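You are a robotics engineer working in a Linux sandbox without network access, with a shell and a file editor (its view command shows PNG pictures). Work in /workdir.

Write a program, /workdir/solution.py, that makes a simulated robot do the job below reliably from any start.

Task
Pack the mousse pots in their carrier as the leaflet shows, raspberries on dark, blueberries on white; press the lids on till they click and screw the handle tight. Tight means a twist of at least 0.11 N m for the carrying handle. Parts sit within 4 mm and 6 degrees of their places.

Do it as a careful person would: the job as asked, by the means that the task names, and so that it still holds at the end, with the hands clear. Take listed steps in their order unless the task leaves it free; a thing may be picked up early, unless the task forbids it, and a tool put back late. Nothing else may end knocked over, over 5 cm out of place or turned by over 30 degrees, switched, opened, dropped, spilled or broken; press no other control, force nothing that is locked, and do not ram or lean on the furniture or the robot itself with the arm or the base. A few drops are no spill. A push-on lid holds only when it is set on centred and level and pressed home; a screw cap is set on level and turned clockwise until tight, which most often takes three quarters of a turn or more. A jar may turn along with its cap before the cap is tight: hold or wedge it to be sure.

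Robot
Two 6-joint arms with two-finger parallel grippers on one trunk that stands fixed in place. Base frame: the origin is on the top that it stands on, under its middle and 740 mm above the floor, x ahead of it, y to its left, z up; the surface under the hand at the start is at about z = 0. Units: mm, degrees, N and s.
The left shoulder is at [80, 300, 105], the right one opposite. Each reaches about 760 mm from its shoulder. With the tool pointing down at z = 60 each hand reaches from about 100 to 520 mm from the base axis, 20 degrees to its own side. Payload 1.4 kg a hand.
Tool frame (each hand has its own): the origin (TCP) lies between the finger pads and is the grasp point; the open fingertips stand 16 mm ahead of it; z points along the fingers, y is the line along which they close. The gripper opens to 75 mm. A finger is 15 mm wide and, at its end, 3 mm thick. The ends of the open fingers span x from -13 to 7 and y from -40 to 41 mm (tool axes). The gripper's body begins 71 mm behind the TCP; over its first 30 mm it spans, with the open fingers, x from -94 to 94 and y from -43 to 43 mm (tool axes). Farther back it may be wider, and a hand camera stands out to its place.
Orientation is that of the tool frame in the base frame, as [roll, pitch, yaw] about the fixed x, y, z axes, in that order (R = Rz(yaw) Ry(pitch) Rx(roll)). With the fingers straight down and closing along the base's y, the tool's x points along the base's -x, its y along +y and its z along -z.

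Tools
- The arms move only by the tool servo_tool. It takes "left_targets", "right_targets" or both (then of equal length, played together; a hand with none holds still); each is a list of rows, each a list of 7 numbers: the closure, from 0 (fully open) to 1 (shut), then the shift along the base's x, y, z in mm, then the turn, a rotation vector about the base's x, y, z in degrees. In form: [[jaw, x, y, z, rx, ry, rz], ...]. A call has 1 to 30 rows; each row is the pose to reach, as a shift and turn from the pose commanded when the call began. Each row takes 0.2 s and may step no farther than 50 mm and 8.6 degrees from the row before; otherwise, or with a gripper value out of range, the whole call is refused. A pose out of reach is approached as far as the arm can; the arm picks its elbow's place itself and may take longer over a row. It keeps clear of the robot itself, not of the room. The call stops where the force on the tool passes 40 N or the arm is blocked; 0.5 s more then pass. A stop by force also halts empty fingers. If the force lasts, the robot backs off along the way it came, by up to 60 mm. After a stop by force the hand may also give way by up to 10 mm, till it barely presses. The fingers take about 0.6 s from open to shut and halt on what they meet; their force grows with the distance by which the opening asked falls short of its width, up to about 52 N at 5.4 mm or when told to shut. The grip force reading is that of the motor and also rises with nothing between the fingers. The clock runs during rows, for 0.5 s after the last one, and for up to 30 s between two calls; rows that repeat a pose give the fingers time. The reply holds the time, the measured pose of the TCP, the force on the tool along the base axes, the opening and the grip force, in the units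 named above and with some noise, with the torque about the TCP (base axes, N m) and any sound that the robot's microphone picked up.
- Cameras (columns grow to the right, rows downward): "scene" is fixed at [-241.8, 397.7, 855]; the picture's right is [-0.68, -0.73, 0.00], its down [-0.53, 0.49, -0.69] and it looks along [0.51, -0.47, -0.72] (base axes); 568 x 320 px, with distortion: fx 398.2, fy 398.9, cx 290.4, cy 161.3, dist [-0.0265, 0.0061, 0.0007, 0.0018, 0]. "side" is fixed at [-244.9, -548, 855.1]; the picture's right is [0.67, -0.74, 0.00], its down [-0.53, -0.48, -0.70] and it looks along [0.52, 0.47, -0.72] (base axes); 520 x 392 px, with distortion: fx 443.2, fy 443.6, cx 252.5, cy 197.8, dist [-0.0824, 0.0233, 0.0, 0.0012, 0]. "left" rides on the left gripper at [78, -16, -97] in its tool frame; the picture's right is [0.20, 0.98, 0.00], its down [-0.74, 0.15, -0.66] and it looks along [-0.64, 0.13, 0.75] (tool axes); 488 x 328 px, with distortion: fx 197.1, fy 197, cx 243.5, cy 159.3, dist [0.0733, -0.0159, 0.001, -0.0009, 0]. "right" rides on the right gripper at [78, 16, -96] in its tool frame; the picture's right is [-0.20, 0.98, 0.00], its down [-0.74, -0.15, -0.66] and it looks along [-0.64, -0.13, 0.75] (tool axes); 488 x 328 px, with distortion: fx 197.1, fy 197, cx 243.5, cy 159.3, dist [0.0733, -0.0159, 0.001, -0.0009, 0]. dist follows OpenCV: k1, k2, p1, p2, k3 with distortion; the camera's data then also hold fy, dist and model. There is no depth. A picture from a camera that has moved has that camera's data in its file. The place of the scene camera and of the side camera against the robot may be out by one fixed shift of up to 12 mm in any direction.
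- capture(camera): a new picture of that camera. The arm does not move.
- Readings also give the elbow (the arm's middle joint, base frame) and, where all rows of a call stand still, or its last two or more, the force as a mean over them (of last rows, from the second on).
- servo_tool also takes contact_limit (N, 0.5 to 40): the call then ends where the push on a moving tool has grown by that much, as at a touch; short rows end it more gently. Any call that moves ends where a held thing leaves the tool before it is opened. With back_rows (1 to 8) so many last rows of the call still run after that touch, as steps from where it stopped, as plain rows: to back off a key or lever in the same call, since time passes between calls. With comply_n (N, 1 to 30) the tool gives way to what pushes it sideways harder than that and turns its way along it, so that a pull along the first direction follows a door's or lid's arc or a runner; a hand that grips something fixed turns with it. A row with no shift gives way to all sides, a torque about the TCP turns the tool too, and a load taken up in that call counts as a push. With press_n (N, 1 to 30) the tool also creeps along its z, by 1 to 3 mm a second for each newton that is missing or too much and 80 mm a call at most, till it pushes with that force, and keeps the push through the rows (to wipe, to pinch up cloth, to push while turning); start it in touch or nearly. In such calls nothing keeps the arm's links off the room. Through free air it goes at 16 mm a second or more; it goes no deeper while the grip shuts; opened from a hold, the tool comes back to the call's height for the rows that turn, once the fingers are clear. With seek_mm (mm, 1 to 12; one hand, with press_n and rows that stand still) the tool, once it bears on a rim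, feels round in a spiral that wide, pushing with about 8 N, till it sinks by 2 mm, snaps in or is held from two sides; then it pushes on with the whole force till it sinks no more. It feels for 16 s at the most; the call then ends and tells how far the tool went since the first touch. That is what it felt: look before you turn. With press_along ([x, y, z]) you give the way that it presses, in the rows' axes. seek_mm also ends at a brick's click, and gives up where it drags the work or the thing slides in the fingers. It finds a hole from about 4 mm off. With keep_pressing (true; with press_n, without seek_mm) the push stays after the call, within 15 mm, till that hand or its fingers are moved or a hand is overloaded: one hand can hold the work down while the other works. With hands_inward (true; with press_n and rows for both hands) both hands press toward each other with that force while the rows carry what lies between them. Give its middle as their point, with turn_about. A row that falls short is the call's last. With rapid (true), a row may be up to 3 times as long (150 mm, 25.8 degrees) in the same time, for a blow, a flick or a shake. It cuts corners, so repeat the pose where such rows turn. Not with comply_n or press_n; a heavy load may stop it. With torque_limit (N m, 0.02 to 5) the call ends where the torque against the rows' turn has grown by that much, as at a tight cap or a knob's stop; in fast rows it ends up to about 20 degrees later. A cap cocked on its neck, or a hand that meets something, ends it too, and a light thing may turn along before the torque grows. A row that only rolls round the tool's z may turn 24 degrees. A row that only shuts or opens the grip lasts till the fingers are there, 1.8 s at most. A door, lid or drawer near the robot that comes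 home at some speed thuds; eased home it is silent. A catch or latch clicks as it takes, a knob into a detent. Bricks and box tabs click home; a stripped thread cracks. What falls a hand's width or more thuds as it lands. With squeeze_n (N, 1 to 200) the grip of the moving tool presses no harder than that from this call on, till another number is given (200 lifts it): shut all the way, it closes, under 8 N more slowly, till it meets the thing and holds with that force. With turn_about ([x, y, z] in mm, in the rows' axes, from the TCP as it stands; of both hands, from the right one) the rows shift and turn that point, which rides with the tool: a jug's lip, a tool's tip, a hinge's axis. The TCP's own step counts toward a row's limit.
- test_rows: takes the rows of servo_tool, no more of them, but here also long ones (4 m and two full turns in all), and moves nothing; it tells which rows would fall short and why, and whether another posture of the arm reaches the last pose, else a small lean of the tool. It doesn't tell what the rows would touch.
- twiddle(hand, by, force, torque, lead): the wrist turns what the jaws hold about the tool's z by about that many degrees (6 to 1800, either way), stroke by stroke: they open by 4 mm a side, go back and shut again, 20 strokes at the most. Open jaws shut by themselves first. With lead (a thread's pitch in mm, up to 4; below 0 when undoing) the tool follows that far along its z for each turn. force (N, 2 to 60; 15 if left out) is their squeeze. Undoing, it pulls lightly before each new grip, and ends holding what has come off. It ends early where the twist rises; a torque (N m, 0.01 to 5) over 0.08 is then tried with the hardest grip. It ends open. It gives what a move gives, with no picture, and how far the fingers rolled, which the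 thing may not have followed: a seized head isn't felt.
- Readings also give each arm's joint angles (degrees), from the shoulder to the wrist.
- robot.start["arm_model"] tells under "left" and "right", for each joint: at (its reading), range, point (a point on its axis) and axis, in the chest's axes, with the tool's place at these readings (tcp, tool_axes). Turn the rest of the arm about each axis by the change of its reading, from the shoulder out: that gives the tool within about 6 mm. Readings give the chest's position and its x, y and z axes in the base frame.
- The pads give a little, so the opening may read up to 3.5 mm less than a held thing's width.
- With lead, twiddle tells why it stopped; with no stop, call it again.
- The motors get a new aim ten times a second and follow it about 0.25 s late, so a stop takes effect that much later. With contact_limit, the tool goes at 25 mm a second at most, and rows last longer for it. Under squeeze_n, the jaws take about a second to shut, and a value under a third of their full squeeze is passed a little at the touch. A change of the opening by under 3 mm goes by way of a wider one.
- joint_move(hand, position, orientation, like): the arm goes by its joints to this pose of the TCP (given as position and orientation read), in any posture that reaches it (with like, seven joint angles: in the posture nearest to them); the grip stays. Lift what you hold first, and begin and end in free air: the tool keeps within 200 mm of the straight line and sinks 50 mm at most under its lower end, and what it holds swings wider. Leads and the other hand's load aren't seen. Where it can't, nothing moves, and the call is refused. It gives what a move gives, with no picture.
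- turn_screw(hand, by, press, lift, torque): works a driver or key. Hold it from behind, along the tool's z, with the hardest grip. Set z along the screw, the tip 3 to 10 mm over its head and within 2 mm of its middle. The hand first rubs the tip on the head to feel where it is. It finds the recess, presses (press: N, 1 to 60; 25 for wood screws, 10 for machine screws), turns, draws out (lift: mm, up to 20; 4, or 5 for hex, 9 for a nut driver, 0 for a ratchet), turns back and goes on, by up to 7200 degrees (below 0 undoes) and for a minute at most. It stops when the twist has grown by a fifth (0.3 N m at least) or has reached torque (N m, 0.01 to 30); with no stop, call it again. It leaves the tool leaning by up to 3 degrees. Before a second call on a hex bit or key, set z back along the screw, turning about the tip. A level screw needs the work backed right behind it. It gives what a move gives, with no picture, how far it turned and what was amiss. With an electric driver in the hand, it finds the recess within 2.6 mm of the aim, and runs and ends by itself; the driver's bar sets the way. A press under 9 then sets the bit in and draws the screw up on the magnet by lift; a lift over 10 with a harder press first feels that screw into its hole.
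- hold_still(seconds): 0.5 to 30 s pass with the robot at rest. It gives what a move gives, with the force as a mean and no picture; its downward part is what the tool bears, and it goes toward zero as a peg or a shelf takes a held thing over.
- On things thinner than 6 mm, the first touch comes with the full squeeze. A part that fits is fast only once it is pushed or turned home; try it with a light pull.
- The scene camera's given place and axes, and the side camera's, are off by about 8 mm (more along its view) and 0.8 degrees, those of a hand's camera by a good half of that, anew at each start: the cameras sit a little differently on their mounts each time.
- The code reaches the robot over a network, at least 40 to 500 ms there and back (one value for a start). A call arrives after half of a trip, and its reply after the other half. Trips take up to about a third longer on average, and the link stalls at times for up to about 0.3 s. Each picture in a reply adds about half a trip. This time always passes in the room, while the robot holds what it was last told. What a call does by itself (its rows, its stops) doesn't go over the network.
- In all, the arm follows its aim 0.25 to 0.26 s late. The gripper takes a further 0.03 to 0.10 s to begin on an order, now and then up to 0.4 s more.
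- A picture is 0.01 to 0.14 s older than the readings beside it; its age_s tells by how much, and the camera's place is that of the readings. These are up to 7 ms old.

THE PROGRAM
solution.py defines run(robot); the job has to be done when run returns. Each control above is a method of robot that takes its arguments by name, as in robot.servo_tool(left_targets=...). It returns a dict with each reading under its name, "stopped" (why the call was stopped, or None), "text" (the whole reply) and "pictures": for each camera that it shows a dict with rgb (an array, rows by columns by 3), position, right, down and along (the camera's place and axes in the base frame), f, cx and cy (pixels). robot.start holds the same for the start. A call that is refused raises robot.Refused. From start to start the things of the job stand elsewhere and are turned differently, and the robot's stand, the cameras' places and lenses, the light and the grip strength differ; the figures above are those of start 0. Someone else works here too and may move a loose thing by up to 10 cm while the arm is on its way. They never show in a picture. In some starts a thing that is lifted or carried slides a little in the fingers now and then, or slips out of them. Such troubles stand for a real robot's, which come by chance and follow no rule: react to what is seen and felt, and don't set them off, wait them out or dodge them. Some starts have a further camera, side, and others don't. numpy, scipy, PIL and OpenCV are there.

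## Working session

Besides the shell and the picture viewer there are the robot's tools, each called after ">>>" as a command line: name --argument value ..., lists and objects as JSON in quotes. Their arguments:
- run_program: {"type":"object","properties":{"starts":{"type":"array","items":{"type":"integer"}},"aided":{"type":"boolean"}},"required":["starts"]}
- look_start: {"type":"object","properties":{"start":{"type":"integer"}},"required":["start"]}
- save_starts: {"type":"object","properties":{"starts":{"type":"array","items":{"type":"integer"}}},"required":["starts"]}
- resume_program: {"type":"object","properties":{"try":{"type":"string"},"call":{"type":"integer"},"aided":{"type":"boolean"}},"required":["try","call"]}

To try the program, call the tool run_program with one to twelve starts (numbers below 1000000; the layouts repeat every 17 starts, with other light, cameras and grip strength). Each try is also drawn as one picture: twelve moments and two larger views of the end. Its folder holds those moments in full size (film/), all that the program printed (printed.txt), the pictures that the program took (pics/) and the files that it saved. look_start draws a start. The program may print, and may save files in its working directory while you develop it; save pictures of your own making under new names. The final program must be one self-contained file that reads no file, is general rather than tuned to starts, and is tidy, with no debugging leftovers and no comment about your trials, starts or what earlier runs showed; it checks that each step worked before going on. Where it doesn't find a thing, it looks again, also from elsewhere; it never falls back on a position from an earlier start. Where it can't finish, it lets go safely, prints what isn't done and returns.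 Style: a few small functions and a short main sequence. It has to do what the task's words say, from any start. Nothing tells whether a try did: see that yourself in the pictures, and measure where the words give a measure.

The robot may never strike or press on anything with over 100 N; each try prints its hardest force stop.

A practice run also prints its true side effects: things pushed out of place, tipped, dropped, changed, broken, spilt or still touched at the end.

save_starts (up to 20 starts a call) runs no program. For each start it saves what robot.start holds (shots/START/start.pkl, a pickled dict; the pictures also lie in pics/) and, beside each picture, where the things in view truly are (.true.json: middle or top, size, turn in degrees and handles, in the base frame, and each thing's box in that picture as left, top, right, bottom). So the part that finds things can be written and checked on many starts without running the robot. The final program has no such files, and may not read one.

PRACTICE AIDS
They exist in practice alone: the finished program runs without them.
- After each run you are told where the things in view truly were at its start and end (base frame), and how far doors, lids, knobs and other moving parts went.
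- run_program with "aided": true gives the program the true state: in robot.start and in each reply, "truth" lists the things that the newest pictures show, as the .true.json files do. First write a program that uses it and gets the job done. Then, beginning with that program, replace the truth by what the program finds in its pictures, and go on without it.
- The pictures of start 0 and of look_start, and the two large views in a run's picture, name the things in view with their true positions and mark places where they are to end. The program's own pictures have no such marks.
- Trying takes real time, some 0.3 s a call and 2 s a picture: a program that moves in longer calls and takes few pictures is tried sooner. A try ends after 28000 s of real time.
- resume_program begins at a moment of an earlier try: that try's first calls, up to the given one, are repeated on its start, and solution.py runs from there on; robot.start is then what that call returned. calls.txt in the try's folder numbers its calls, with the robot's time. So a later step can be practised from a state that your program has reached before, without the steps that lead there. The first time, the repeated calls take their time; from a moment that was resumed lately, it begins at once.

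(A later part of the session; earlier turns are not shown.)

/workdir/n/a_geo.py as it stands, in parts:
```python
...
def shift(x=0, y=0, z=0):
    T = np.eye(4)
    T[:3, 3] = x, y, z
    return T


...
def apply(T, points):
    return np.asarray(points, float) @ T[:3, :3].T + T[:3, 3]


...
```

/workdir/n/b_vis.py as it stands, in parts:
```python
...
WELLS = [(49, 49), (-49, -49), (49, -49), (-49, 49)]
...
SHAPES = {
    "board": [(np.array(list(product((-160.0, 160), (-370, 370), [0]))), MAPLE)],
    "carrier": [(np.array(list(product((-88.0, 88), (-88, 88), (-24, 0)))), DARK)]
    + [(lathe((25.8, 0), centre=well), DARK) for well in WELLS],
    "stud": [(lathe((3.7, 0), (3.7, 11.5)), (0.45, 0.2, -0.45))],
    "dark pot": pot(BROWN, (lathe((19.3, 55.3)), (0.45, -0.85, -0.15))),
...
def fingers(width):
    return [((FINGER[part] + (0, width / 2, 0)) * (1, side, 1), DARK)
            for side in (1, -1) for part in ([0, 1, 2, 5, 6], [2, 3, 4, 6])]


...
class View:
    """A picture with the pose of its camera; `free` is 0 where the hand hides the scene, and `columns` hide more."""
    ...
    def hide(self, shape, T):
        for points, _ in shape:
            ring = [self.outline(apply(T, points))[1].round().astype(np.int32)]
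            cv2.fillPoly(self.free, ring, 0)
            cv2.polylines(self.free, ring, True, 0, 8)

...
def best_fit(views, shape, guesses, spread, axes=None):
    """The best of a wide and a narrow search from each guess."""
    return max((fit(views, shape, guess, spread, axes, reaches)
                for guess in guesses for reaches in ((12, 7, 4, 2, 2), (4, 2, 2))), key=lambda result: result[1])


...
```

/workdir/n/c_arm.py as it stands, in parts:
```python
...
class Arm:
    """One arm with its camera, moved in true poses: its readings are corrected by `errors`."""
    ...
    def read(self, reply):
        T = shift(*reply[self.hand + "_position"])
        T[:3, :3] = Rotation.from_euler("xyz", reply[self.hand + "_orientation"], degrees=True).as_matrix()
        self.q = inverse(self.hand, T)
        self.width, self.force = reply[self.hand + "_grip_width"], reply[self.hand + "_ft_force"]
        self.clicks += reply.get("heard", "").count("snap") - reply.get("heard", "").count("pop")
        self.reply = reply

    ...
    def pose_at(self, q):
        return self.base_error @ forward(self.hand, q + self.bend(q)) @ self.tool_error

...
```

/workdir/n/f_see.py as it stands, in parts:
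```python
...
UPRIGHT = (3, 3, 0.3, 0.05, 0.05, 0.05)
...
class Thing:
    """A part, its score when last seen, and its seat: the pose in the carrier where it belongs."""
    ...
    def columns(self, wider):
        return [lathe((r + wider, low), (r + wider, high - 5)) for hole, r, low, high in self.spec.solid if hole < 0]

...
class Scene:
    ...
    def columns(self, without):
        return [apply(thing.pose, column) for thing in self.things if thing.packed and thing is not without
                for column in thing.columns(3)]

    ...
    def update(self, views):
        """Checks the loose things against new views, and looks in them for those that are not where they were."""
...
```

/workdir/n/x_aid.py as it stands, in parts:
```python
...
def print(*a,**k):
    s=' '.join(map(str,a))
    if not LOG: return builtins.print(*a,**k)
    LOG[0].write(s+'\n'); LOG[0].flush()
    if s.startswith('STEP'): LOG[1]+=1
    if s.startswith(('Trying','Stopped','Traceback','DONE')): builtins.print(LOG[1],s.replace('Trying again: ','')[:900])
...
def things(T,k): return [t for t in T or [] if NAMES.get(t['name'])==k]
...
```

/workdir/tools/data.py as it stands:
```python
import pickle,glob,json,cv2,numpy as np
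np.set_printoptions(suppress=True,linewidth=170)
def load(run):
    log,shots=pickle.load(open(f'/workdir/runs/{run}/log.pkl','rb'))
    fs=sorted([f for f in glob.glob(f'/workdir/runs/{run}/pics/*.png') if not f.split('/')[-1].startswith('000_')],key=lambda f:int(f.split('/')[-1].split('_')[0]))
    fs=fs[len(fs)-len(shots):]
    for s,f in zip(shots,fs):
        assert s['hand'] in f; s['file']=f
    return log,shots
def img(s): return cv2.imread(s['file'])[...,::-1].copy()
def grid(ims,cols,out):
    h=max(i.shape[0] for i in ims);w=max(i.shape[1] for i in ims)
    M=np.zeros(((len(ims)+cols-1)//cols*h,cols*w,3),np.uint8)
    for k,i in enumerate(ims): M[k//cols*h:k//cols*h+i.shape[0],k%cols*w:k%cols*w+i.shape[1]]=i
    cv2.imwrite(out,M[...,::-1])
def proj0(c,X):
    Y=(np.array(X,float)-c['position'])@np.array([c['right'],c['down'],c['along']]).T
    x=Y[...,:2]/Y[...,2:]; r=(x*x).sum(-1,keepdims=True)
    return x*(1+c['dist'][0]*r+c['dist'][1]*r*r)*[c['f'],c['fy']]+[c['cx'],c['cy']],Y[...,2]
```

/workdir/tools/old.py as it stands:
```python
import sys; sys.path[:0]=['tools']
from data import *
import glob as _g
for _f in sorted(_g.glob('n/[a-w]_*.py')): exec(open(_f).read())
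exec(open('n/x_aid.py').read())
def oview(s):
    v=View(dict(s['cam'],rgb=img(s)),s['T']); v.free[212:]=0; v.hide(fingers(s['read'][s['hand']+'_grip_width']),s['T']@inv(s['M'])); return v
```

```bash
cd /workdir; cat lg rs cl; cat tools/sub.py tools/vw.py tools/pl.py tools/ds.py; ls runs | tail -20
```

```text
#!/bin/sh
# lg RUN FROM_STEP_INDEX TO : condensed log of steps
f=runs/$1/log.txt; [ -f $f ] || f=runs/$1/printed.txt
awk -v a=$2 -v b=${3:-$2} '/^STEP/{n++} n>=a && n<=b' $f | grep -v "${HIDE:-carrier s\| entry \| round }" | sed 's/ hand out of reach, approached as far as the arm can//; s/snaps 0//; s/  */ /g' | awk '!/ seen | seat /{if(l)print l; l=""; print; next} {l=$0}' | awk '/!/{if(p++>1)next; print; next} {p=0; print}' | cut -c1-${W:-150}
#!/usr/bin/env python3
# rs RUN VIEW [exp] : build solution.py that resumes after that view; exp file defines go(robot,scene,arms,arm)
import sys,pickle,zlib,base64,os
run,i=sys.argv[1],int(sys.argv[2]); d=pickle.load(open(f'runs/{run}/data.pkl','rb')); v=d['views'][i]
S=dict(arms=d['arms'],board=d['board'],room=d['room'],state=v['state'],hand=v['hand'],n=v['n'])
os.system('./mk')
exp=open(f'n/exp/{sys.argv[3]}.py').read()
open('solution.py','a').write(f'''
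{exp}
def run(robot):
    import zlib,base64,traceback
    robot=Spy(robot); S=pickle.loads(zlib.decompress(base64.b64decode({base64.b64encode(zlib.compress(pickle.dumps(S)))})))
    scene,arms=restore(robot,S)
    try: go(robot,scene,arms,[a for a in arms if a.hand==S['hand']][0])
    except Exception: print(traceback.format_exc())
    dump(robot,arms)
''')
print('call',v['n'],v['hand'],v['tag'] and v['tag'][:2])
#!/usr/bin/env python3
# cl RUN a b : list calls
import pickle,sys,numpy as np
np.set_printoptions(suppress=True,precision=1,linewidth=200)
exec(open('n/a_geo.py').read())
s=open('n/x_aid.py').read(); exec(s[s.index('STD='):s.index('def say')])
C=pickle.load(open(f'runs/{sys.argv[1]}/calls.pkl','rb')); last=None
for n in range(int(sys.argv[2]),int(sys.argv[3])+1):
    name,k,r=C[n]
    if name=='servo_tool':
        h=list(k)[0][:-8]; R=np.array(k[h+'_targets']); T=shift(*r[h+'_position']); T[:3,:3]=Rotation.from_euler('xyz',r[h+'_orientation'],degrees=True).as_matrix()
        print(' '.join(f"{n} {h[0]} {len(R)}r {R[-1,1:4]} {list(k.values())[1:] or ''} t{r['time_s']} p{T[:3,3]} q{inverse(h,T)} F{np.array(r[h+'_ft_force'])} w{r[h+'_grip_width']} {extra(r)[:110]}".split()).replace('[ ','[').replace(' ]',']'))
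    elif name!=last and name!='hold_still': print(n,name)
    last=name
def sub(f,a,b):
    s=open(f).read(); assert s.count(a)==1,(f,a,s.count(a)); open(f,'w').write(s.replace(a,b))
def block(f,start,end,new):
    s=open(f).read(); i=s.index(start); j=s.index(end,i+1) if end else len(s); open(f,'w').write(s[:i]+new+s[j:])
# vw.py RUN:i,j,k[@x,y,z][/mm] ... : crops round the tagged thing (or a point), overlay of believed pose
from ds import *
import sys,re
ims=[]
for a in sys.argv[1:]:
    m=re.match(r'([^:]+):([\d,]+)(?:@([-\d,]+))?(?:/(\d+))?',a); V,arms,d=load2(m[1],align=False)
    for i in map(int,m[2].split(',')):
        v=V[i]; tag=v.tag
        c=np.array(eval(m[3]),float) if m[3] else apply(tag[2],(0,0,KINDS[tag[1]].middle))
        ims.append(crop(v,c,int(m[4] or 110),240,[(SHAPES[tag[1]],tag[2])] if tag else [],f'{m[1][9:]} v{i} {tag and tag[0]}'))
n=min(5,len(ims))
while len(ims)%n: ims.append(ims[0]*0)
cv2.imwrite('v/a.png',np.vstack([np.hstack(ims[i:i+n]) for i in range(0,len(ims),n)])[...,::-1])
# pl.py RUN:VIEW ... : plan from the state at a view
from ds import *
import time
class R:
    Refused=KeyError
    def test_rows(s,**k): return {'text':''}
def state(run,i):
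    d=pickle.load(open(f'runs/{run}/data.pkl','rb')); st=d['views'][i]['state']; sc=Scene.__new__(Scene)
    sc.carrier,sc.board,sc.room,sc.things=st['carrier'],d['board'],d['room'].astype('f4'),[]
    for (k,P,s,seat),pl in zip(st['things'],sum(LEAFLET.values(),[])):
        t=Thing(k,pl); t.pose,t.score,t.packed=P,s,seat is not None; sc.things.append(t)
    arms=[]
    for x in d['arms']: a=Arm.__new__(Arm); a.__dict__.update(x); a.robot=R(); a.scene=sc; a.held=None; a.q=a.aim=PARKED; arms.append(a)
    arms[0].other,arms[1].other=arms[::-1]
    return sc,arms
if __name__=='__main__':
  for a in sys.argv[1:]:
    run,i=a.split(':'); sc,arms=state(run,int(i)); th=[t for t in sc.things if not t.packed][0]; t0=time.time(); print(a,th.kind,th.middle.round(1),round(tilt(th.pose)))
    try: m=plan(sc,arms,th); T=th.pose@m.grasp; print('   yaw',round(heading(T[:,1])-90),'lean',round(tilt(DOWN@T)),'gap',m.arm.gaps([T],m.opening,th).min().round(1))
    except Trouble as e: print(e)
    print('   t',round(time.time()-t0,1))
from old import *
import warnings; warnings.simplefilter('ignore')
def load2(run,align=True,upto=None):
    d=pickle.load(open(f'runs/{run}/data.pkl','rb')); arms={}
    for x in d['arms']: a=Arm.__new__(Arm); a.__dict__.update(x); a.clicks=0; arms[a.hand]=a
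    fs=sorted([f for f in glob.glob(f'runs/{run}/pics/*.png') if '/000_' not in f],key=lambda f:int(f.split('/')[-1].split('_')[0]))
    G=np.eye(4)
    if 'carrier' not in d: d['carrier']=[s for s in d['views'] if s['state']][0]['state']['carrier']
    if align and d.get('truth'): G=shift(*(tpose(things(d['truth'],'carrier')[0])-d['carrier'])[:3,3])
    V=[]
    for s,f in list(zip(d['views'],fs))[:upto]:
        a=arms[s['hand']]; assert s['hand'] in f; P=G@a.pose_at(s['q'])
        v=View(dict(s['lens'],rgb=cv2.imread(f)[...,::-1].copy()),P@a.mount); v.free[212:]=0; v.hide(fingers(s['width']),P)
        v.arm=a; v.q=s['q']; v.tool=P; v.truth=s['truth']; v.tag=s['tag']; v.state=s.get('state'); v.G=G; v.n=s['n']; v.file=f; v.width=s['width']; V.append(v)
    T={}
    for v in V[2:24]:
        for t in v.truth or []: T[(t['name'],tuple(np.round(np.array(t['centre'])/8)))]=t
    d['all']=list(T.values()); return V,arms,d
SURVEYS=[f'014_start{n}' for n in(17,18,19,20,22,23,25,26,28,30,31,32)]
def show(v,k=1,g=.75): return cv2.resize((((v.picture['rgb']/255.)**g)*255).astype('u1'),None,fx=k,fy=k,interpolation=cv2.INTER_CUBIC)
def crop(v,c,mm,size=200,shapes=(),text=''):
    u=v.pixels(np.array(c,float)); k=size/(mm*197/max(apply(inv(v.pose),c)[2],30))
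    im=cv2.warpAffine(show(v),np.array([[-k,0,size/2+u[0]*k],[0,-k,size/2+u[1]*k]]),(size,size),flags=cv2.INTER_CUBIC)
    for (sh,T),col in zip(shapes,[(0,255,0),(255,0,255),(0,255,255)]*9):
        for p in v.contours(sh,T)[1]: cv2.circle(im,tuple(np.round(size/2-(p-u)*k).astype(int).tolist()),0 if size<250 else 1,col,-1)
    cv2.putText(im,text,(2,12),0,.42,(255,255,0)); return im
026_start2
026_start4
026_start6
026_start8
026_start9
027_start15
028_start53
028_start55
028_start57
028_start60
028_start62
028_start65
028_start66
029_start17
029_start20
029_start30
029_start55
029_start57
029_start62
029_start7
```

```bash
cd /workdir; cp -r n n_bak_1510; grep -n "STEP\|Trying\|Stopped" runs/029_start30/log.txt | cut -c1-110 | head -70; cat tools/old.py | head -20
```

```text
4:STEP dark pot [ 49. -49.] 112
22:STEP dark pot [-49.  49.] 156
40:STEP white pot [49. 49.] 207
59:STEP white pot [-49. -49.] 311
77:STEP raspberry [ 49. -49.] 359
104:STEP raspberry [-49.  49.] 452
117:Trying DROP raspberry [230.  64. 161.]
118:Trying again: the raspberry slipped out of the fingers.
141:Trying again: what looked like a raspberry is none.
169:STEP blueberry [49. 49.] 682
196:STEP blueberry [-49. -49.] 776
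223:Trying again: the blueberry is off its place.
251:STEP lid [49. 49.] 993
275:STEP lid [-49. -49.] 1032
287:Trying DROP lid [ 355. -198.  185.]
288:Trying again: the lid slipped out of the fingers.
484:Trying again: a place in the carrier is not as it should be.
524:Trying again: a place in the carrier is not as it should be.
561:Trying again: the right arm finds no clear way.
603:Trying again: the lid is off its place.
627:Trying again: the blueberry is off its place.
649:Trying again: the white pot is off its place.
670:Trying again: what looked like a white pot is none.
675:Trying again: what looked like a white pot is none.
723:Trying again: the white pot is off its place.
750:Trying again: the white pot is no longer where it was.
756:Trying again: what looked like a white pot is none.
762:Trying again: what looked like a white pot is none.
773:Trying again: the white pot is no longer where it was.
774:Stopped: GIVE UP white pot
776:Trying again: a blueberry can't be found.
777:Stopped: GIVE UP blueberry
782:Trying again: what looked like a lid is none.
787:Trying again: what looked like a lid is none.
792:Trying again: what looked like a lid is none.
793:Stopped: GIVE UP lid
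794:STEP lid [ 49. -49.] 3686
818:STEP lid [-49.  49.] 3734
843:STEP handle [0. 0.] 3797
851:Trying DROP handle [396. -89. 203.]
852:Trying again: the handle slipped out of the fingers.
869:Trying again: what looked like a handle is none.
874:Trying again: what looked like a handle is none.
883:Trying again: the handle is no longer where it was.
888:Trying again: what looked like a handle is none.
903:Trying again: the carrier is not where it was.
910:Trying again: what looked like a handle is none.
915:Trying again: what looked like a handle is none.
916:Stopped: GIVE UP handle
import sys; sys.path[:0]=['tools']
from data import *
import glob as _g
for _f in sorted(_g.glob('n/[a-w]_*.py')): exec(open(_f).read())
exec(open('n/x_aid.py').read())
def oview(s):
    v=View(dict(s['cam'],rgb=img(s)),s['T']); v.free[212:]=0; v.hide(fingers(s['read'][s['hand']+'_grip_width']),s['T']@inv(s['M'])); return v
```

```bash
cd /workdir; sed -n 288,650p runs/029_start30/log.txt | grep -v "carrier s\| entry \| round \|  ! #\| grip \| gripped " | sed 's/  */ /g' | awk '!/ seen | seat /{if(l)print l; l=""; print; next} {l=$0}' | cut -c1-135
```

```text
Trying again: the lid slipped out of the fingers.
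 v145 seat [ 456.6 -126.1 83.4] T0.0 s0.74 | err [ 0.6 -0.1 0.4] T0
 local s0.86 [ 455.81 -125.58 72.93] 
 off 1.0 true [1. 0.] z83.0 T0
 v148 seat [338.3 -55.4 83.6] T0.0 s0.70 | err [ 1.3 -0.4 0.6] T0
 local s0.85 [337.4 -54.07 73.46] 
 off 1.6 true [ 1. -1.] z83.0 T0
 v149 seat [434.4 -30.4 89.9] T0.0 s0.63 | err [ 2.4 -0.4 0.9] T0
 local s1.00 [434.38 -29.76 73.63] 
 off 0.6 true [0. 0.] z89.0 T0
 v152 seat [ 360.6 -147.4 82. ] T0.0 s0.89 | err [0.6 0.6 0. ] T0
 local s0.53 [ 359.08 -147.67 73.52] 
 off 1.5 true [1. 0.] z82.0 T0
 v158 seen [ 423.1 -232.8 29.6] T180.0 s0.55 | err [-0.9 0.2 -1.4] T180
 plan right cost 32.1 lean 140 room 22 inset 0,0 goal [ 449. -353. 42.] tip 90 n 1540 [-11. 39. 87. 71. 35. 58.] [-13. -0. 134. -3. 16.
 v159 hover [ 424.5 -234.8 29.2] T180.0 s0.53 | err [ 0.5 -1.8 -1.8] T180
 #1244 t1595 set [ 0.7 0.3 1.1 0.1 -0.3 0.1] F [-0.5, -0.3, 1.5] w 52.4 c 1
 v166 seen [ 527. -343.2 22.6] T149.6 s0.45 | err [-0. -0.2 -2.4] T144
 plan right cost 29.8 lean -105 room 22 inset 0,0 goal [ 405. -409. 42.] tip 90 n 486 [ -7. 17. 114. 3. 6. -5.] [ -6. 31. 86. 70. -14. 
 v167 hover [ 528.6 -342. 23.7] T149.6 s0.41 | err [ 1.6 1. -1.3] T144
 #1309 t1706 set [-0.1 0.1 0.2 0. 0.3 -0.1] F [0.6, -0.7, 1.1] w 52.4 c 1
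 v174 seen [ 371. -460.4 25.3] T178.6 s0.59 | err [-0. -1.4 -5.7] T180
 plan right cost 34.5 lean -135 room 22 inset 0,0 goal [ 217. -409. 42.] tip 90 n 1644 [-11. 13. 113. 46. -46. 83.] [-77. 12. 132. 65. 
 v175 hover [ 370.9 -462.6 26.1] T178.6 s0.64 | err [-0.1 -3.6 -4.9] T180
 #1373 t1824 set [-0.4 -0. -0.6 0.1 -0.1 -0.2] F [-0.1, -0.2, 1.2] w 52.9 c 1
 v181 seen [ 251.3 -368.3 30. ] T180.0 s0.51 | err [-0.7 0.7 -1. ] T180
 plan right cost 35.5 lean 140 room 22 inset 0,0 goal [ 449. -353. 42.] tip 90 n 1618 [-69. -14. 151. 49. 38. 75.] [-13. -0. 134. -3. 1
 v182 hover [ 250.6 -371. 29.6] T180.0 s0.49 | err [-1.4 -2. -1.4] T180
 #1431 t1960 set [-0.1 1.3 1. -0.1 -0.3 0.2] F [-0.9, 0.6, 1.1] w 52.5 c 1
 v189 seen [ 525.7 -337.9 21.7] T145.8 s0.47 | err [-1.3 0.1 -3.3] T144
 plan right cost 31.4 lean -100 room 22 inset 0,0 goal [ 409. -414. 42.] tip 90 n 535 [ -8. 17. 116. 1. 9. -7.] [-11. 33. 80. 72. -8. -
 v190 hover [ 527.4 -337.3 21.9] T145.8 s0.51 | err [ 0.4 0.7 -3.1] T144
 #1491 t2121 set [-0.7 0.1 -0. 0.4 0.4 -0.2] F [-0.7, -0.3, -0.9] w 52.4 c 1
 v199 seen [ 349.2 -429. 29.5] T180.0 s0.50 | err [-0.8 1. -1.5] T180
 plan right cost 38.3 lean -140 room 22 inset 0,0 goal [ 219. -411. 42.] tip 90 n 1358 [ -9. 12. 111. 59. -40. 97.] [-73. 21. 124. 72. 
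 v200 hover [ 350.3 -428.6 29.1] T180.0 s0.59 | err [ 0.3 1.4 -1.9] T180
 #1587 t2248 set [ 0.1 1.4 1.6 0.3 0.1 -0. ] F [-0.7, -0.6, 1.7] w 52.9 c 1
 v206 seen [ 244. -360.2 29.8] T180.0 s0.52 | err [-1. 0.8 -1.2] T180
 plan right cost 38.0 lean 150 room 22 inset 0,0 goal [223. 44. 42.] tip 90 n 1614 [ -3. 20. 112. 75. -12. -20.] [ 65. -6. 148. -24. 4.
 v207 hover [ 245.4 -361. 29.5] T180.0 s0.61 | err [ 0.4 0. -1.5] T180
 #1633 t2316 PUSH [-0.2 -0.1 1.1 0.1 0.1 0.1] F [0.6, -0.8, 6.3] w 74.8 c 1
 #1647 t2337 set [ 1.3 1.8 3.4 0.9 -0.5 -0. ] F [-0.4, -0.3, 0.9] w 52.5 c 1
 v213 seen [240.1 93.8 29.8] T180.0 s0.60 | err [ 0.1 0.8 -1.2] T180
 plan right cost 36.5 lean -125 room 22 inset 0,0 goal [ 220. -143. 42.] tip 90 n 3590 [ 67. 5. 133. -16. -1. -0.] [ 73. 17. 117. 69. -
 v214 hover [240.9 95. 30.7] T180.0 s0.61 | err [ 0.9 2. -0.3] T180
 #1711 t2446 set [-0. -0.2 2.2 -0.3 -0.1 -0.1] F [-0.7, 0.0, 2.3] w 52.7 c 1
 v220 seen [ 245.7 -192.3 30.3] T180.0 s0.52 | err [-0.3 -0.3 -0.7] T180
 plan right cost 38.1 lean 145 room 22 inset 0,0 goal [220. 45. 42.] tip 90 n 2577 [ 67. 8. 128. 62. -30. -54.] [ 70. -5. 142. -14. -9.
 v221 hover [ 246.4 -189.7 30. ] T180.0 s0.49 | err [ 0.4 2.3 -1. ] T180
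 #1775 t2560 set [ 0.3 2.1 3. 0.3 -0.3 0.2] F [0.1, -0.2, 1.7] w 52.5 c 1
 v227 seen [243.8 94.3 29.9] T180.0 s0.63 | err [-0.2 0.3 -1.1] T180
 plan left cost 39.3 lean 145 room 22 inset 0,0 goal [ 222. -142. 42.] tip 90 n 3666 [-77. 18. 115. 62. 30. 57.] [-72. 13. 123. -14. 1.
 v228 hover [243.2 93.8 29.5] T180.0 s0.64 | err [-0.8 -0.2 -1.5] T180
 #1840 t2673 set [ 0.5 -0.9 3.2 -0.4 0.1 -0.1] F [-0.3, -0.5, 0.6] w 52.5 c 0
 v234 seen [ 240.1 -193.9 30.2] T180.0 s0.57 | err [ 0.1 0.1 -0.8] T180
 plan right cost 40.7 lean 150 room 22 inset 0,0 goal [223. 44. 42.] tip 90 n 2522 [ 62. 9. 123. 65. -23. -47.] [ 65. -6. 148. -24. 4. 
 v235 hover [ 241.4 -191.3 29.8] T180.0 s0.68 | err [ 1.4 2.7 -1.2] T180
 #1898 t2777 set [ 0. 1.6 2.4 0.5 -0.1 0.1] F [0.7, 0.0, 1.4] w 52.4 c 1
 v241 seen [249.7 93.2 30. ] T180.0 s0.62 | err [ 0.7 0.2 -1. ] T180
 plan right cost 41.5 lean -125 room 22 inset 0,0 goal [ 220. -143. 42.] tip 90 n 3664 [ 69. 6. 132. -15. -11. 7.] [ 73. 17. 117. 69. -
 v242 hover [250.1 95. 30.8] T180.0 s0.61 | err [ 1.1 2. -0.2] T180
 #1965 t2896 set [-0.2 -0.4 2. 0.1 -0.2 0. ] F [-0.5, 0.7, 2.7] w 52.5 c 1
 v248 seen [ 234.2 -153.8 43.4] T88.0 s0.58 | err [ 2.2 -1.8 1.4] T92
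 plan right cost 13.4 lean -50 room 22 inset 0,0 goal [ 360. -148. 73.] tip 0 n 43 [ 25. -8. 130. 60. 37. -98.] [ 58. 5. 130. 36. -50. 
 v249 hover [ 232.9 -153.9 42.6] T88.0 s0.53 | err [ 0.9 -1.9 0.6] T92
 v252 held 0.58/0.49 [ 0.7 0.2 0. -0. -8. 0. ] [ 359.5 -147.3 134.6] T0.2 s0.53 | err [0.5 1.7 2.6] T7
 local s0.00 [ 359.67 -144.55 73.76] must
Trying again: a place in the carrier is not as it should be.
 #2175 t3025 set [-0.1 0.2 -0. 0.2 0.1 -0.2] F [-0.6, 0.1, 0.0] w 52.4 c 1
 v256 seat [ 456. -125.7 83.8] T0.0 s0.74 | err [-0. 0.3 0.8] T0
 local s0.85 [ 455.08 -125.61 73.41] 
 off 0.9 true [1. 0.] z83.0 T0
 v259 seat [338. -55.6 83.8] T0.0 s0.71 | err [ 1. -0.6 0.8] T0
 local s0.86 [337.11 -54.22 73.65] 
 off 1.6 true [ 1. -1.] z83.0 T0
 v260 seat [434.2 -30.4 89.8] T0.0 s0.66 | err [ 2.2 -0.4 0.8] T0
 local s1.00 [433.99 -29.73 73.54] 
 off 0.7 true [0. 0.] z89.0 T0
 v263 seat [ 360.6 -147.5 81.9] T0.0 s0.89 | err [ 0.6 0.5 -0.1] T0
 local s0.54 [ 359.12 -147.69 73.37] 
 off 1.5 true [1. 0.] z82.0 T0
 v268 seen [ 232.5 -153.4 43. ] T88.0 s0.60 | err [ 1.5 -1.4 1. ] T92
 plan right cost 14.9 lean -50 room 22 inset 0,0 goal [ 360. -148. 73.] tip 0 n 41 [ 25. -9. 131. 58. 37. -95.] [ 58. 5. 130. 36. -50. 
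 v269 hover [ 232. -153.5 42.4] T88.0 s0.53 | err [ 1. -1.5 0.4] T92
 v272 held 0.56/0.48 [ 0.7 -0.1 -0.2 -0. -6.6 0. ] [ 360. -148.4 134.4] T0.5 s0.53 | err [0. 0.6 3.4] T6
 local s0.00 [ 359.84 -144.9 73.78] must
Trying again: a place in the carrier is not as it should be.
 #2478 t3262 set [-0.3 1.1 0.7 0. 0.5 0.1] F [0.0, -0.5, 0.1] w 52.5 c 1
 v276 seat [ 456.2 -125.9 83.7] T0.0 s0.72 | err [0.2 0.1 0.7] T0
 local s0.86 [ 455.23 -125.84 73.47] 
 off 0.9 true [1. 0.] z83.0 T0
 v279 seat [337.9 -55.5 83.9] T0.0 s0.71 | err [ 0.9 -0.5 0.9] T0
 local s0.86 [336.98 -54.2 73.68] 
 off 1.7 true [ 1. -1.] z83.0 T0
 v280 seat [434.5 -30. 90. ] T0.0 s0.66 | err [ 2.5 -0. 1. ] T0
 local s1.00 [434.34 -29.44 73.65] 
 off 0.6 true [0. 0.] z89.0 T0
 v283 seat [ 360.6 -147.2 81.9] T0.0 s0.89 | err [ 0.6 0.8 -0.1] T0
 local s0.54 [ 359.12 -147.46 73.42] 
 off 1.5 true [1. 0.] z82.0 T0
 v288 seen [ 234.2 -152. 43.2] T88.0 s0.57 | err [ 2.2 -2. 1.2] T92
 plan right cost 8.5 lean -50 room 22 inset 0,0 goal [ 360. -147. 73.] tip 0 n 40 [ 25. -19. 139. 49. 37. -94.] [ -1. 24. 107. 64. 47. 
 v289 hover [ 232. -150.3 42.5] T88.0 s0.56 | err [-0. -0.3 0.5] T92
Trying again: the right arm finds no clear way.
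 #2619 t3456 set [ 0.3 0.5 0.8 0.1 -0.3 -0. ] F [-0.7, -0.3, 0.2] w 52.7 c 1
 v296 seen [ 232.4 -151.9 42.9] T88.0 s0.58 | err [ 2.4 -0.9 0.9] T92
 plan right cost 5.2 lean 55 room 22 inset 0,0 goal [ 360. -149. 73.] tip 0 n 37 [ 10. -0. 135. 55. 31. 69.] [ 25. -24. 147. 1. 6. -6.]
 v297 hover [ 230.5 -152.6 42.9] T88.0 s0.68 | err [ 0.5 -1.6 0.9] T92
 #2675 t3541 PUSH [ 0.9 -0.2 1.2 0.1 -0.1 -0.1] F [1.8, 0.4, 8.4] w 74.6 c 1
 v300 held 0.50/0.29 [ 0.1 0.4 2.7 -0. -4.1 0. ] [ 360.9 -149. 135.1] T0.4 s0.68 | err [-0.1 -0. 3.1] T7
 local s0.56 [ 361.42 -146.29 73.91] must
 #2692 t3564 lip [ 1.4 1.3 5.9 0.4 -0.5 0. ] F [-1.8, -1.4, 2.8] w 52.2 c 1
 #2693 t3566 push 0 [ 1.4 1.8 5.8 0.4 -0.6 0. ] F [-1.8, -0.8, 3.4] w 52.2 c 1
 #2694 t3567 push 4 [ 1.9 2.4 5.1 0.5 -0.9 0.1] F [-3.8, -1.6, 5.9] w 52.2 c 1
 #2695 t3569 push 8 [ 3.9 3.3 5.4 1. -1.7 0.2] F [-4.5, -1.8, 5.5] w 52.2 c 1
 #2696 t3570 push 12 [ 6.5 5.5 6. 1.5 -2.6 0.2] F [-3.6, -1.4, 5.5] w 52.2 c 1
 #2697 t3572 push 16 [10.5 7.2 6.6 2.1 -3.7 0.4] F [-3.0, -1.4, 5.4] w 52.2 c 1
 #2698 t3573 push 20 [12.3 9.4 6.9 2.6 -4.4 0.6] F [-2.6, -1.1, 6.5] w 52.2 c 1
 #2699 t3574 push 24 [15.3 10.6 7.1 3.1 -5.3 0.6] F [-2.2, -1.3, 6.0] w 52.2 c 1
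 #2700 t3576 push 28 [17.6 12.9 6.6 3.6 -6.1 0.8] F [-2.4, -1.9, 7.4] w 52.2 c 1
 #2701 t3577 push 32 [19.6 14.6 6.4 4. -6.8 0.9] F [-2.6, 0.0, 6.7] w 52.2 c 1
 #2702 t3579 push 36 [21.8 15.3 5.7 4.4 -7.5 0.9] F [-2.5, -1.4, 7.3] w 52.2 c 1
 #2703 t3580 push 40 [24. 17.1 5.1 4.8 -8.2 1.1] F [-1.7, 0.0, 8.0] w 52.2 c 1
 #2704 t3581 push 38 [24.1 17.1 5.2 4.8 -8.2 1.1] F [-2.2, -0.8, 6.2] w 52.2 c 1
 #2705 t3582 push 36 [24.1 17. 5.3 4.8 -8.2 1.1] F [-1.6, 0.2, 5.8] w 52.2 c 1
 #2706 t3584 push 34 [23.7 17.1 5.6 4.7 -8.1 1.1] F [1.4, 0.8, 3.6] w 52.2 c 1
 #2707 t3585 push 32 [23.5 16.6 5.4 4.6 -7.8 1. ] F [1.9, 0.4, 3.7] w 52.2 c 1
 #2708 t3586 push 30 [21.9 15.3 5.4 4.4 -7.5 0.8] F [1.1, 1.0, 3.0] w 52.2 c 1
 #2708 t3586 down [21.9 15.3 5.4 4.4 -7.5 0.8] F [1.1, 1.0, 3.0] w 52.2 c 1
 v301 seat [ 361.5 -147.4 89.1] T0.0 s-0.00 | err [-15.5 -10.4 -3.9] T25
 local s0.72 [ 362.93 -145.9 74.77] 
 off 2.1 true [14. 9.] z93.0 T25
Trying again: the lid is off its place.
 v305 seat [ 457.5 -125.7 83.5] T0.0 s0.75 | err [0.5 0.3 0.5] T0
 local s0.78 [ 456.7 -125.45 73.11] 
 off 0.9 true [2. 0.] z83.0 T0
 v308 seat [338.8 -55.6 83.8] T0.0 s0.72 | err [ 0.8 -0.6 0.8] T0
 local s0.86 [337.72 -54.19 73.69] 
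 off 1.7 true [ 1. -1.] z83.0 T0
 v309 seat [433.5 -31.2 89.9] T0.0 s0.65 | err [ 1.5 -1.2 0.9] T0
 local s1.00 [433.72 -30.67 73.06] 
 off 0.6 true [0. 0.] z89.0 T0
 v312 seat [ 360.4 -148.5 81.5] T0.0 s-0.05 | err [-21.6 -14.5 0.5] T25
 local s0.11 [ 361.27 -148.84 73.68] 
 off 0.9 true [19. 12.] z81.0 T25
Trying again: the blueberry is off its place.
 v316 seat [ 457.5 -126. 83.5] T0.0 s0.75 | err [0.5 0. 0.5] T0
 local s0.80 [ 456.54 -125.63 73.16] 
 off 1.0 true [2. 0.] z83.0 T0
 v319 seat [338.6 -55.4 83.8] T0.0 s0.70 | err [ 0.6 -0.4 0.8] T0
 local s0.85 [337.41 -53.92 73.82] 
 off 1.9 true [ 1. -1.] z83.0 T0
 v320 seat [435. -30. 89.9] T0.0 s0.65 | err [3. 0. 0.9] T0
 local s1.00 [435.12 -29.48 73.18] 
 off 0.5 true [0. 0.] z89.0 T0
 v321 seat [ 361.5 -147.8 52. ] T0.0 s-0.05 | err [-1.5 -1.8 -7. ] T25
 local s0.00 [ 362.86 -150.76 23.37] 
 off 3.2 true [2.7 2.4] z59.0 T25
Trying again: the white pot is off its place.
```

```bash
cd /workdir; export OMP_NUM_THREADS=1 OPENBLAS_NUM_THREADS=1; cat > tools/p1.py <<'E'
import glob,re,numpy as np
D=[];B=[]
for f in sorted(glob.glob('runs/02[6-9]*/log.txt')+glob.glob('runs/03*/log.txt')):
    L=open(f).read().split('\n'); cur=None; kind=''
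    for i,l in enumerate(L):
        if l.startswith('STEP'): kind=l.split()[1]
        m=re.search(r'lean (-?\d+)',l)
        if m and ' plan ' in l: lean=int(m[1])
        m=re.search(r' (lip|push \d+|down|PRESS) \[([^\]]*)\] F \[([^\]]*)\].* c (-?\d)',l)
        if m and kind=='lid':
            e=np.array(m[2].split(),float); F=np.array(eval(m[3]))
            if m[1] in('lip','PRESS'): cur=[(e,F,int(m[4]))]; D.append((f[5:16],lean if m[1]=='lip' else 'P',cur))
            elif cur: cur.append((e,F,int(m[4])))
        if ' axis ' in l and kind=='blueberry':
            t=re.search(r'T(\d+)$',L[i-1]); B.append((int(t[1]) if t else -1,*map(float,l.split()[1:3])))
for f,lean,c in D:
    if len(c)>1: print(f[:3]+f[9:],'ln',lean,'z',c[0][0][2],'dr %.1f'%max(np.linalg.norm((e-c[0][0])[:2]) for e,_,_ in c),'F',max(F[2] for _,F,_ in c),'c',c[-1][2]-c[0][2],end=' | ')
print(); print(sorted(b[1] for b in B if b[0]==0)[:25]); print([b for b in B if b[0]>0])
E
python3 tools/p1.py
```

```text
02920 ln 25 z 5.6 dr 0.4 F 2.5 c 1 | 02920 ln 10 z 2.8 dr 0.9 F 3.5 c 1 | 02920 ln 20 z 1.8 dr 1.7 F 4.0 c 1 | 02920 ln 25 z 2.2 dr 0.8 F 4.4 c 1 | 02930 ln 25 z 5.8 dr 1.5 F 3.7 c 1 | 02930 ln 55 z 5.9 dr 27.7 F 8.0 c 0 | 02930 ln 45 z 9.5 dr 1.7 F -1.2 c 0 | 02930 ln 20 z 3.9 dr 0.6 F 0.6 c 1 | 02930 ln 15 z 5.9 dr 1.1 F 4.5 c 1 | 02955 ln 35 z 4.2 dr 0.8 F 0.8 c 1 | 02955 ln 20 z 2.8 dr 1.8 F 4.5 c 1 | 02955 ln 15 z 2.4 dr 0.9 F 3.4 c 1 | 0297/ ln 15 z 1.7 dr 0.5 F 4.2 c 1 | 0297/ ln 20 z 3.0 dr 1.3 F 5.7 c 1 | 
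[-0.01, 0.15, 0.15, 0.16, 0.17, 0.18, 0.18, 0.18, 0.19, 0.19, 0.19, 0.19, 0.2, 0.2, 0.2, 0.2, 0.2, 0.2, 0.21, 0.21, 0.21, 0.21, 0.21, 0.21, 0.21]
[(72, -0.09, 0.15), (72, -0.1, 0.13), (72, -0.09, 0.14), (72, -0.09, 0.16), (72, -0.09, 0.17), (72, -0.09, 0.16), (72, -0.09, 0.1), (72, -0.09, 0.14), (72, -0.08, 0.13), (72, -0.06, 0.12), (72, -0.08, 0.13), (72, -0.07, 0.15), (72, -0.09, 0.14), (72, -0.08, 0.13), (72, -0.09, 0.13), (72, -0.08, 0.16), (72, -0.1, 0.13), (72, -0.07, 0.14), (72, -0.08, 0.15), (72, -0.09, 0.14), (180, -0.09, 0.07), (111, -0.13, 0.12), (112, -0.13, 0.13), (180, -0.09, 0.13), (112, -0.09, 0.12), (111, -0.11, 0.14), (180, -0.14, 0.06), (180, -0.07, 0.1), (111, -0.03, 0.09), (111, -0.09, 0.15), (72, -0.13, 0.22), (37, -0.13, 0.25), (72, -0.13, 0.14), (71, -0.12, 0.12), (111, -0.12, 0.09), (112, -0.11, 0.03), (180, -0.05, 0.04), (111, -0.09, 0.11), (71, -0.06, 0.07)]
```

```bash
cd /workdir; export OMP_NUM_THREADS=1 OPENBLAS_NUM_THREADS=1; cat > tools/p2.py <<'E'
# pot seat scores, full shape vs clipped at the carrier top
from ds import *
for run in sys.argv[1:]:
    d=pickle.load(open(f'runs/{run}/data.pkl','rb'))
    idx=[i for i,v in enumerate(d['views']) if v['tag'] and v['tag'][0]=='seat' and 'pot' in v['tag'][1]]
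    fs=sorted([f for f in glob.glob(f'runs/{run}/pics/*.png') if '/000_' not in f],key=lambda f:int(f.split('/')[-1].split('_')[0]))
    arms={}
    for x in d['arms']: a=Arm.__new__(Arm); a.__dict__.update(x); arms[a.hand]=a
    out=[]
    for i in idx:
        s=d['views'][i]; a=arms[s['hand']]; P=a.pose_at(s['q']); v=View(dict(s['lens'],rgb=cv2.imread(fs[i])[...,::-1].copy()),P@a.mount); v.free[212:]=0; v.hide(fingers(s['width']),P)
        _,k,T=s['tag']; st=s['state']
        for (kk,PP,_,seat) in st['things']:
            if seat is not None and norm((PP-T)[:3,3])>10: v.columns+=[apply(PP,c) for c in Thing(kk,(0,0)).columns(3)]
        G=min((st['carrier']@shift(*w,-16) for w in WELLS),key=lambda G:norm((G-T)[:2,3]))
        sh=[(np.maximum(p,(-99,-99,16)),c) for p,c in SHAPES[k]]
        t=min(things(s['truth'],k),key=lambda t:norm(t['centre'][:2]-T[:2,3]))
        out.append(f"{k[0]}T{t['tilt']} {best_fit([v],SHAPES[k],[G],UPRIGHT)[1]:.2f}>{best_fit([v],sh,[G],UPRIGHT)[1]:.2f}".replace('0.','.'))
    print(run,*out,sep=' | ')
E
python3 tools/p2.py 029_start{20,30,55} 028_start{53,55,57,60,62,65,66} 026_start{15,8,12,16}
```

```text
029_start20 | dT0 .51>.60 | dT0 .57>.69 | wT0 .49>.65 | wT0 .55>.69 | dT0 .58>.64 | dT0 .58>.66 | wT0 .37>.55 | wT0 .61>.78
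029_start30 | dT0 .42>.41 | dT0 .62>.66 | wT0 .40>.55 | wT0 .53>.52 | dT0 .60>.73 | wT0 .38>.57 | wT0 .61>.78 | wT25 -.05>.13 | wT0 .29>.30
029_start55 | dT0 .44>.53 | dT0 .61>.69 | wT0 .60>.77 | wT0 .46>.49 | wT0 .51>.65 | dT0 .23>.34
028_start53 | dT0 .58>.60 | dT0 .56>.66 | wT0 .68>.75 | wT0 .34>.48
028_start55 | dT0 .44>.52 | dT0 .61>.67 | wT0 .59>.74 | wT0 .44>.44
028_start57 | dT0 .80>.80 | dT0 .52>.62 | wT0 .61>.76 | wT0 .32>.48
028_start60 | dT0 .55>.59 | dT0 .63>.69 | wT0 .47>.62 | wT0 .96>.96
028_start62 | dT0 .61>.78 | dT0 .57>.68 | wT0 .57>.72 | wT0 .40>.60
028_start65 | dT0 .61>.76 | dT0 .49>.56 | wT0 .49>.66 | wT0 .97>.97
028_start66 | dT0 .55>.61 | dT0 .74>.78 | wT0 .62>.77 | wT0 .56>.56
026_start15 | dT0 .55>.62 | dT0 .65>.78 | wT0 .71>.74 | wT0 .38>.54
026_start8 | dT0 .54>.56 | dT0 .63>.78 | wT0 .47>.47 | wT0 .47>.52
026_start12 | dT0 .56>.66 | dT0 .51>.59 | wT0 .64>.75 | wT0 .63>.66
026_start16 | dT0 .61>.71 | dT0 .56>.62 | wT0 .93>.93 | wT0 .40>.56
```

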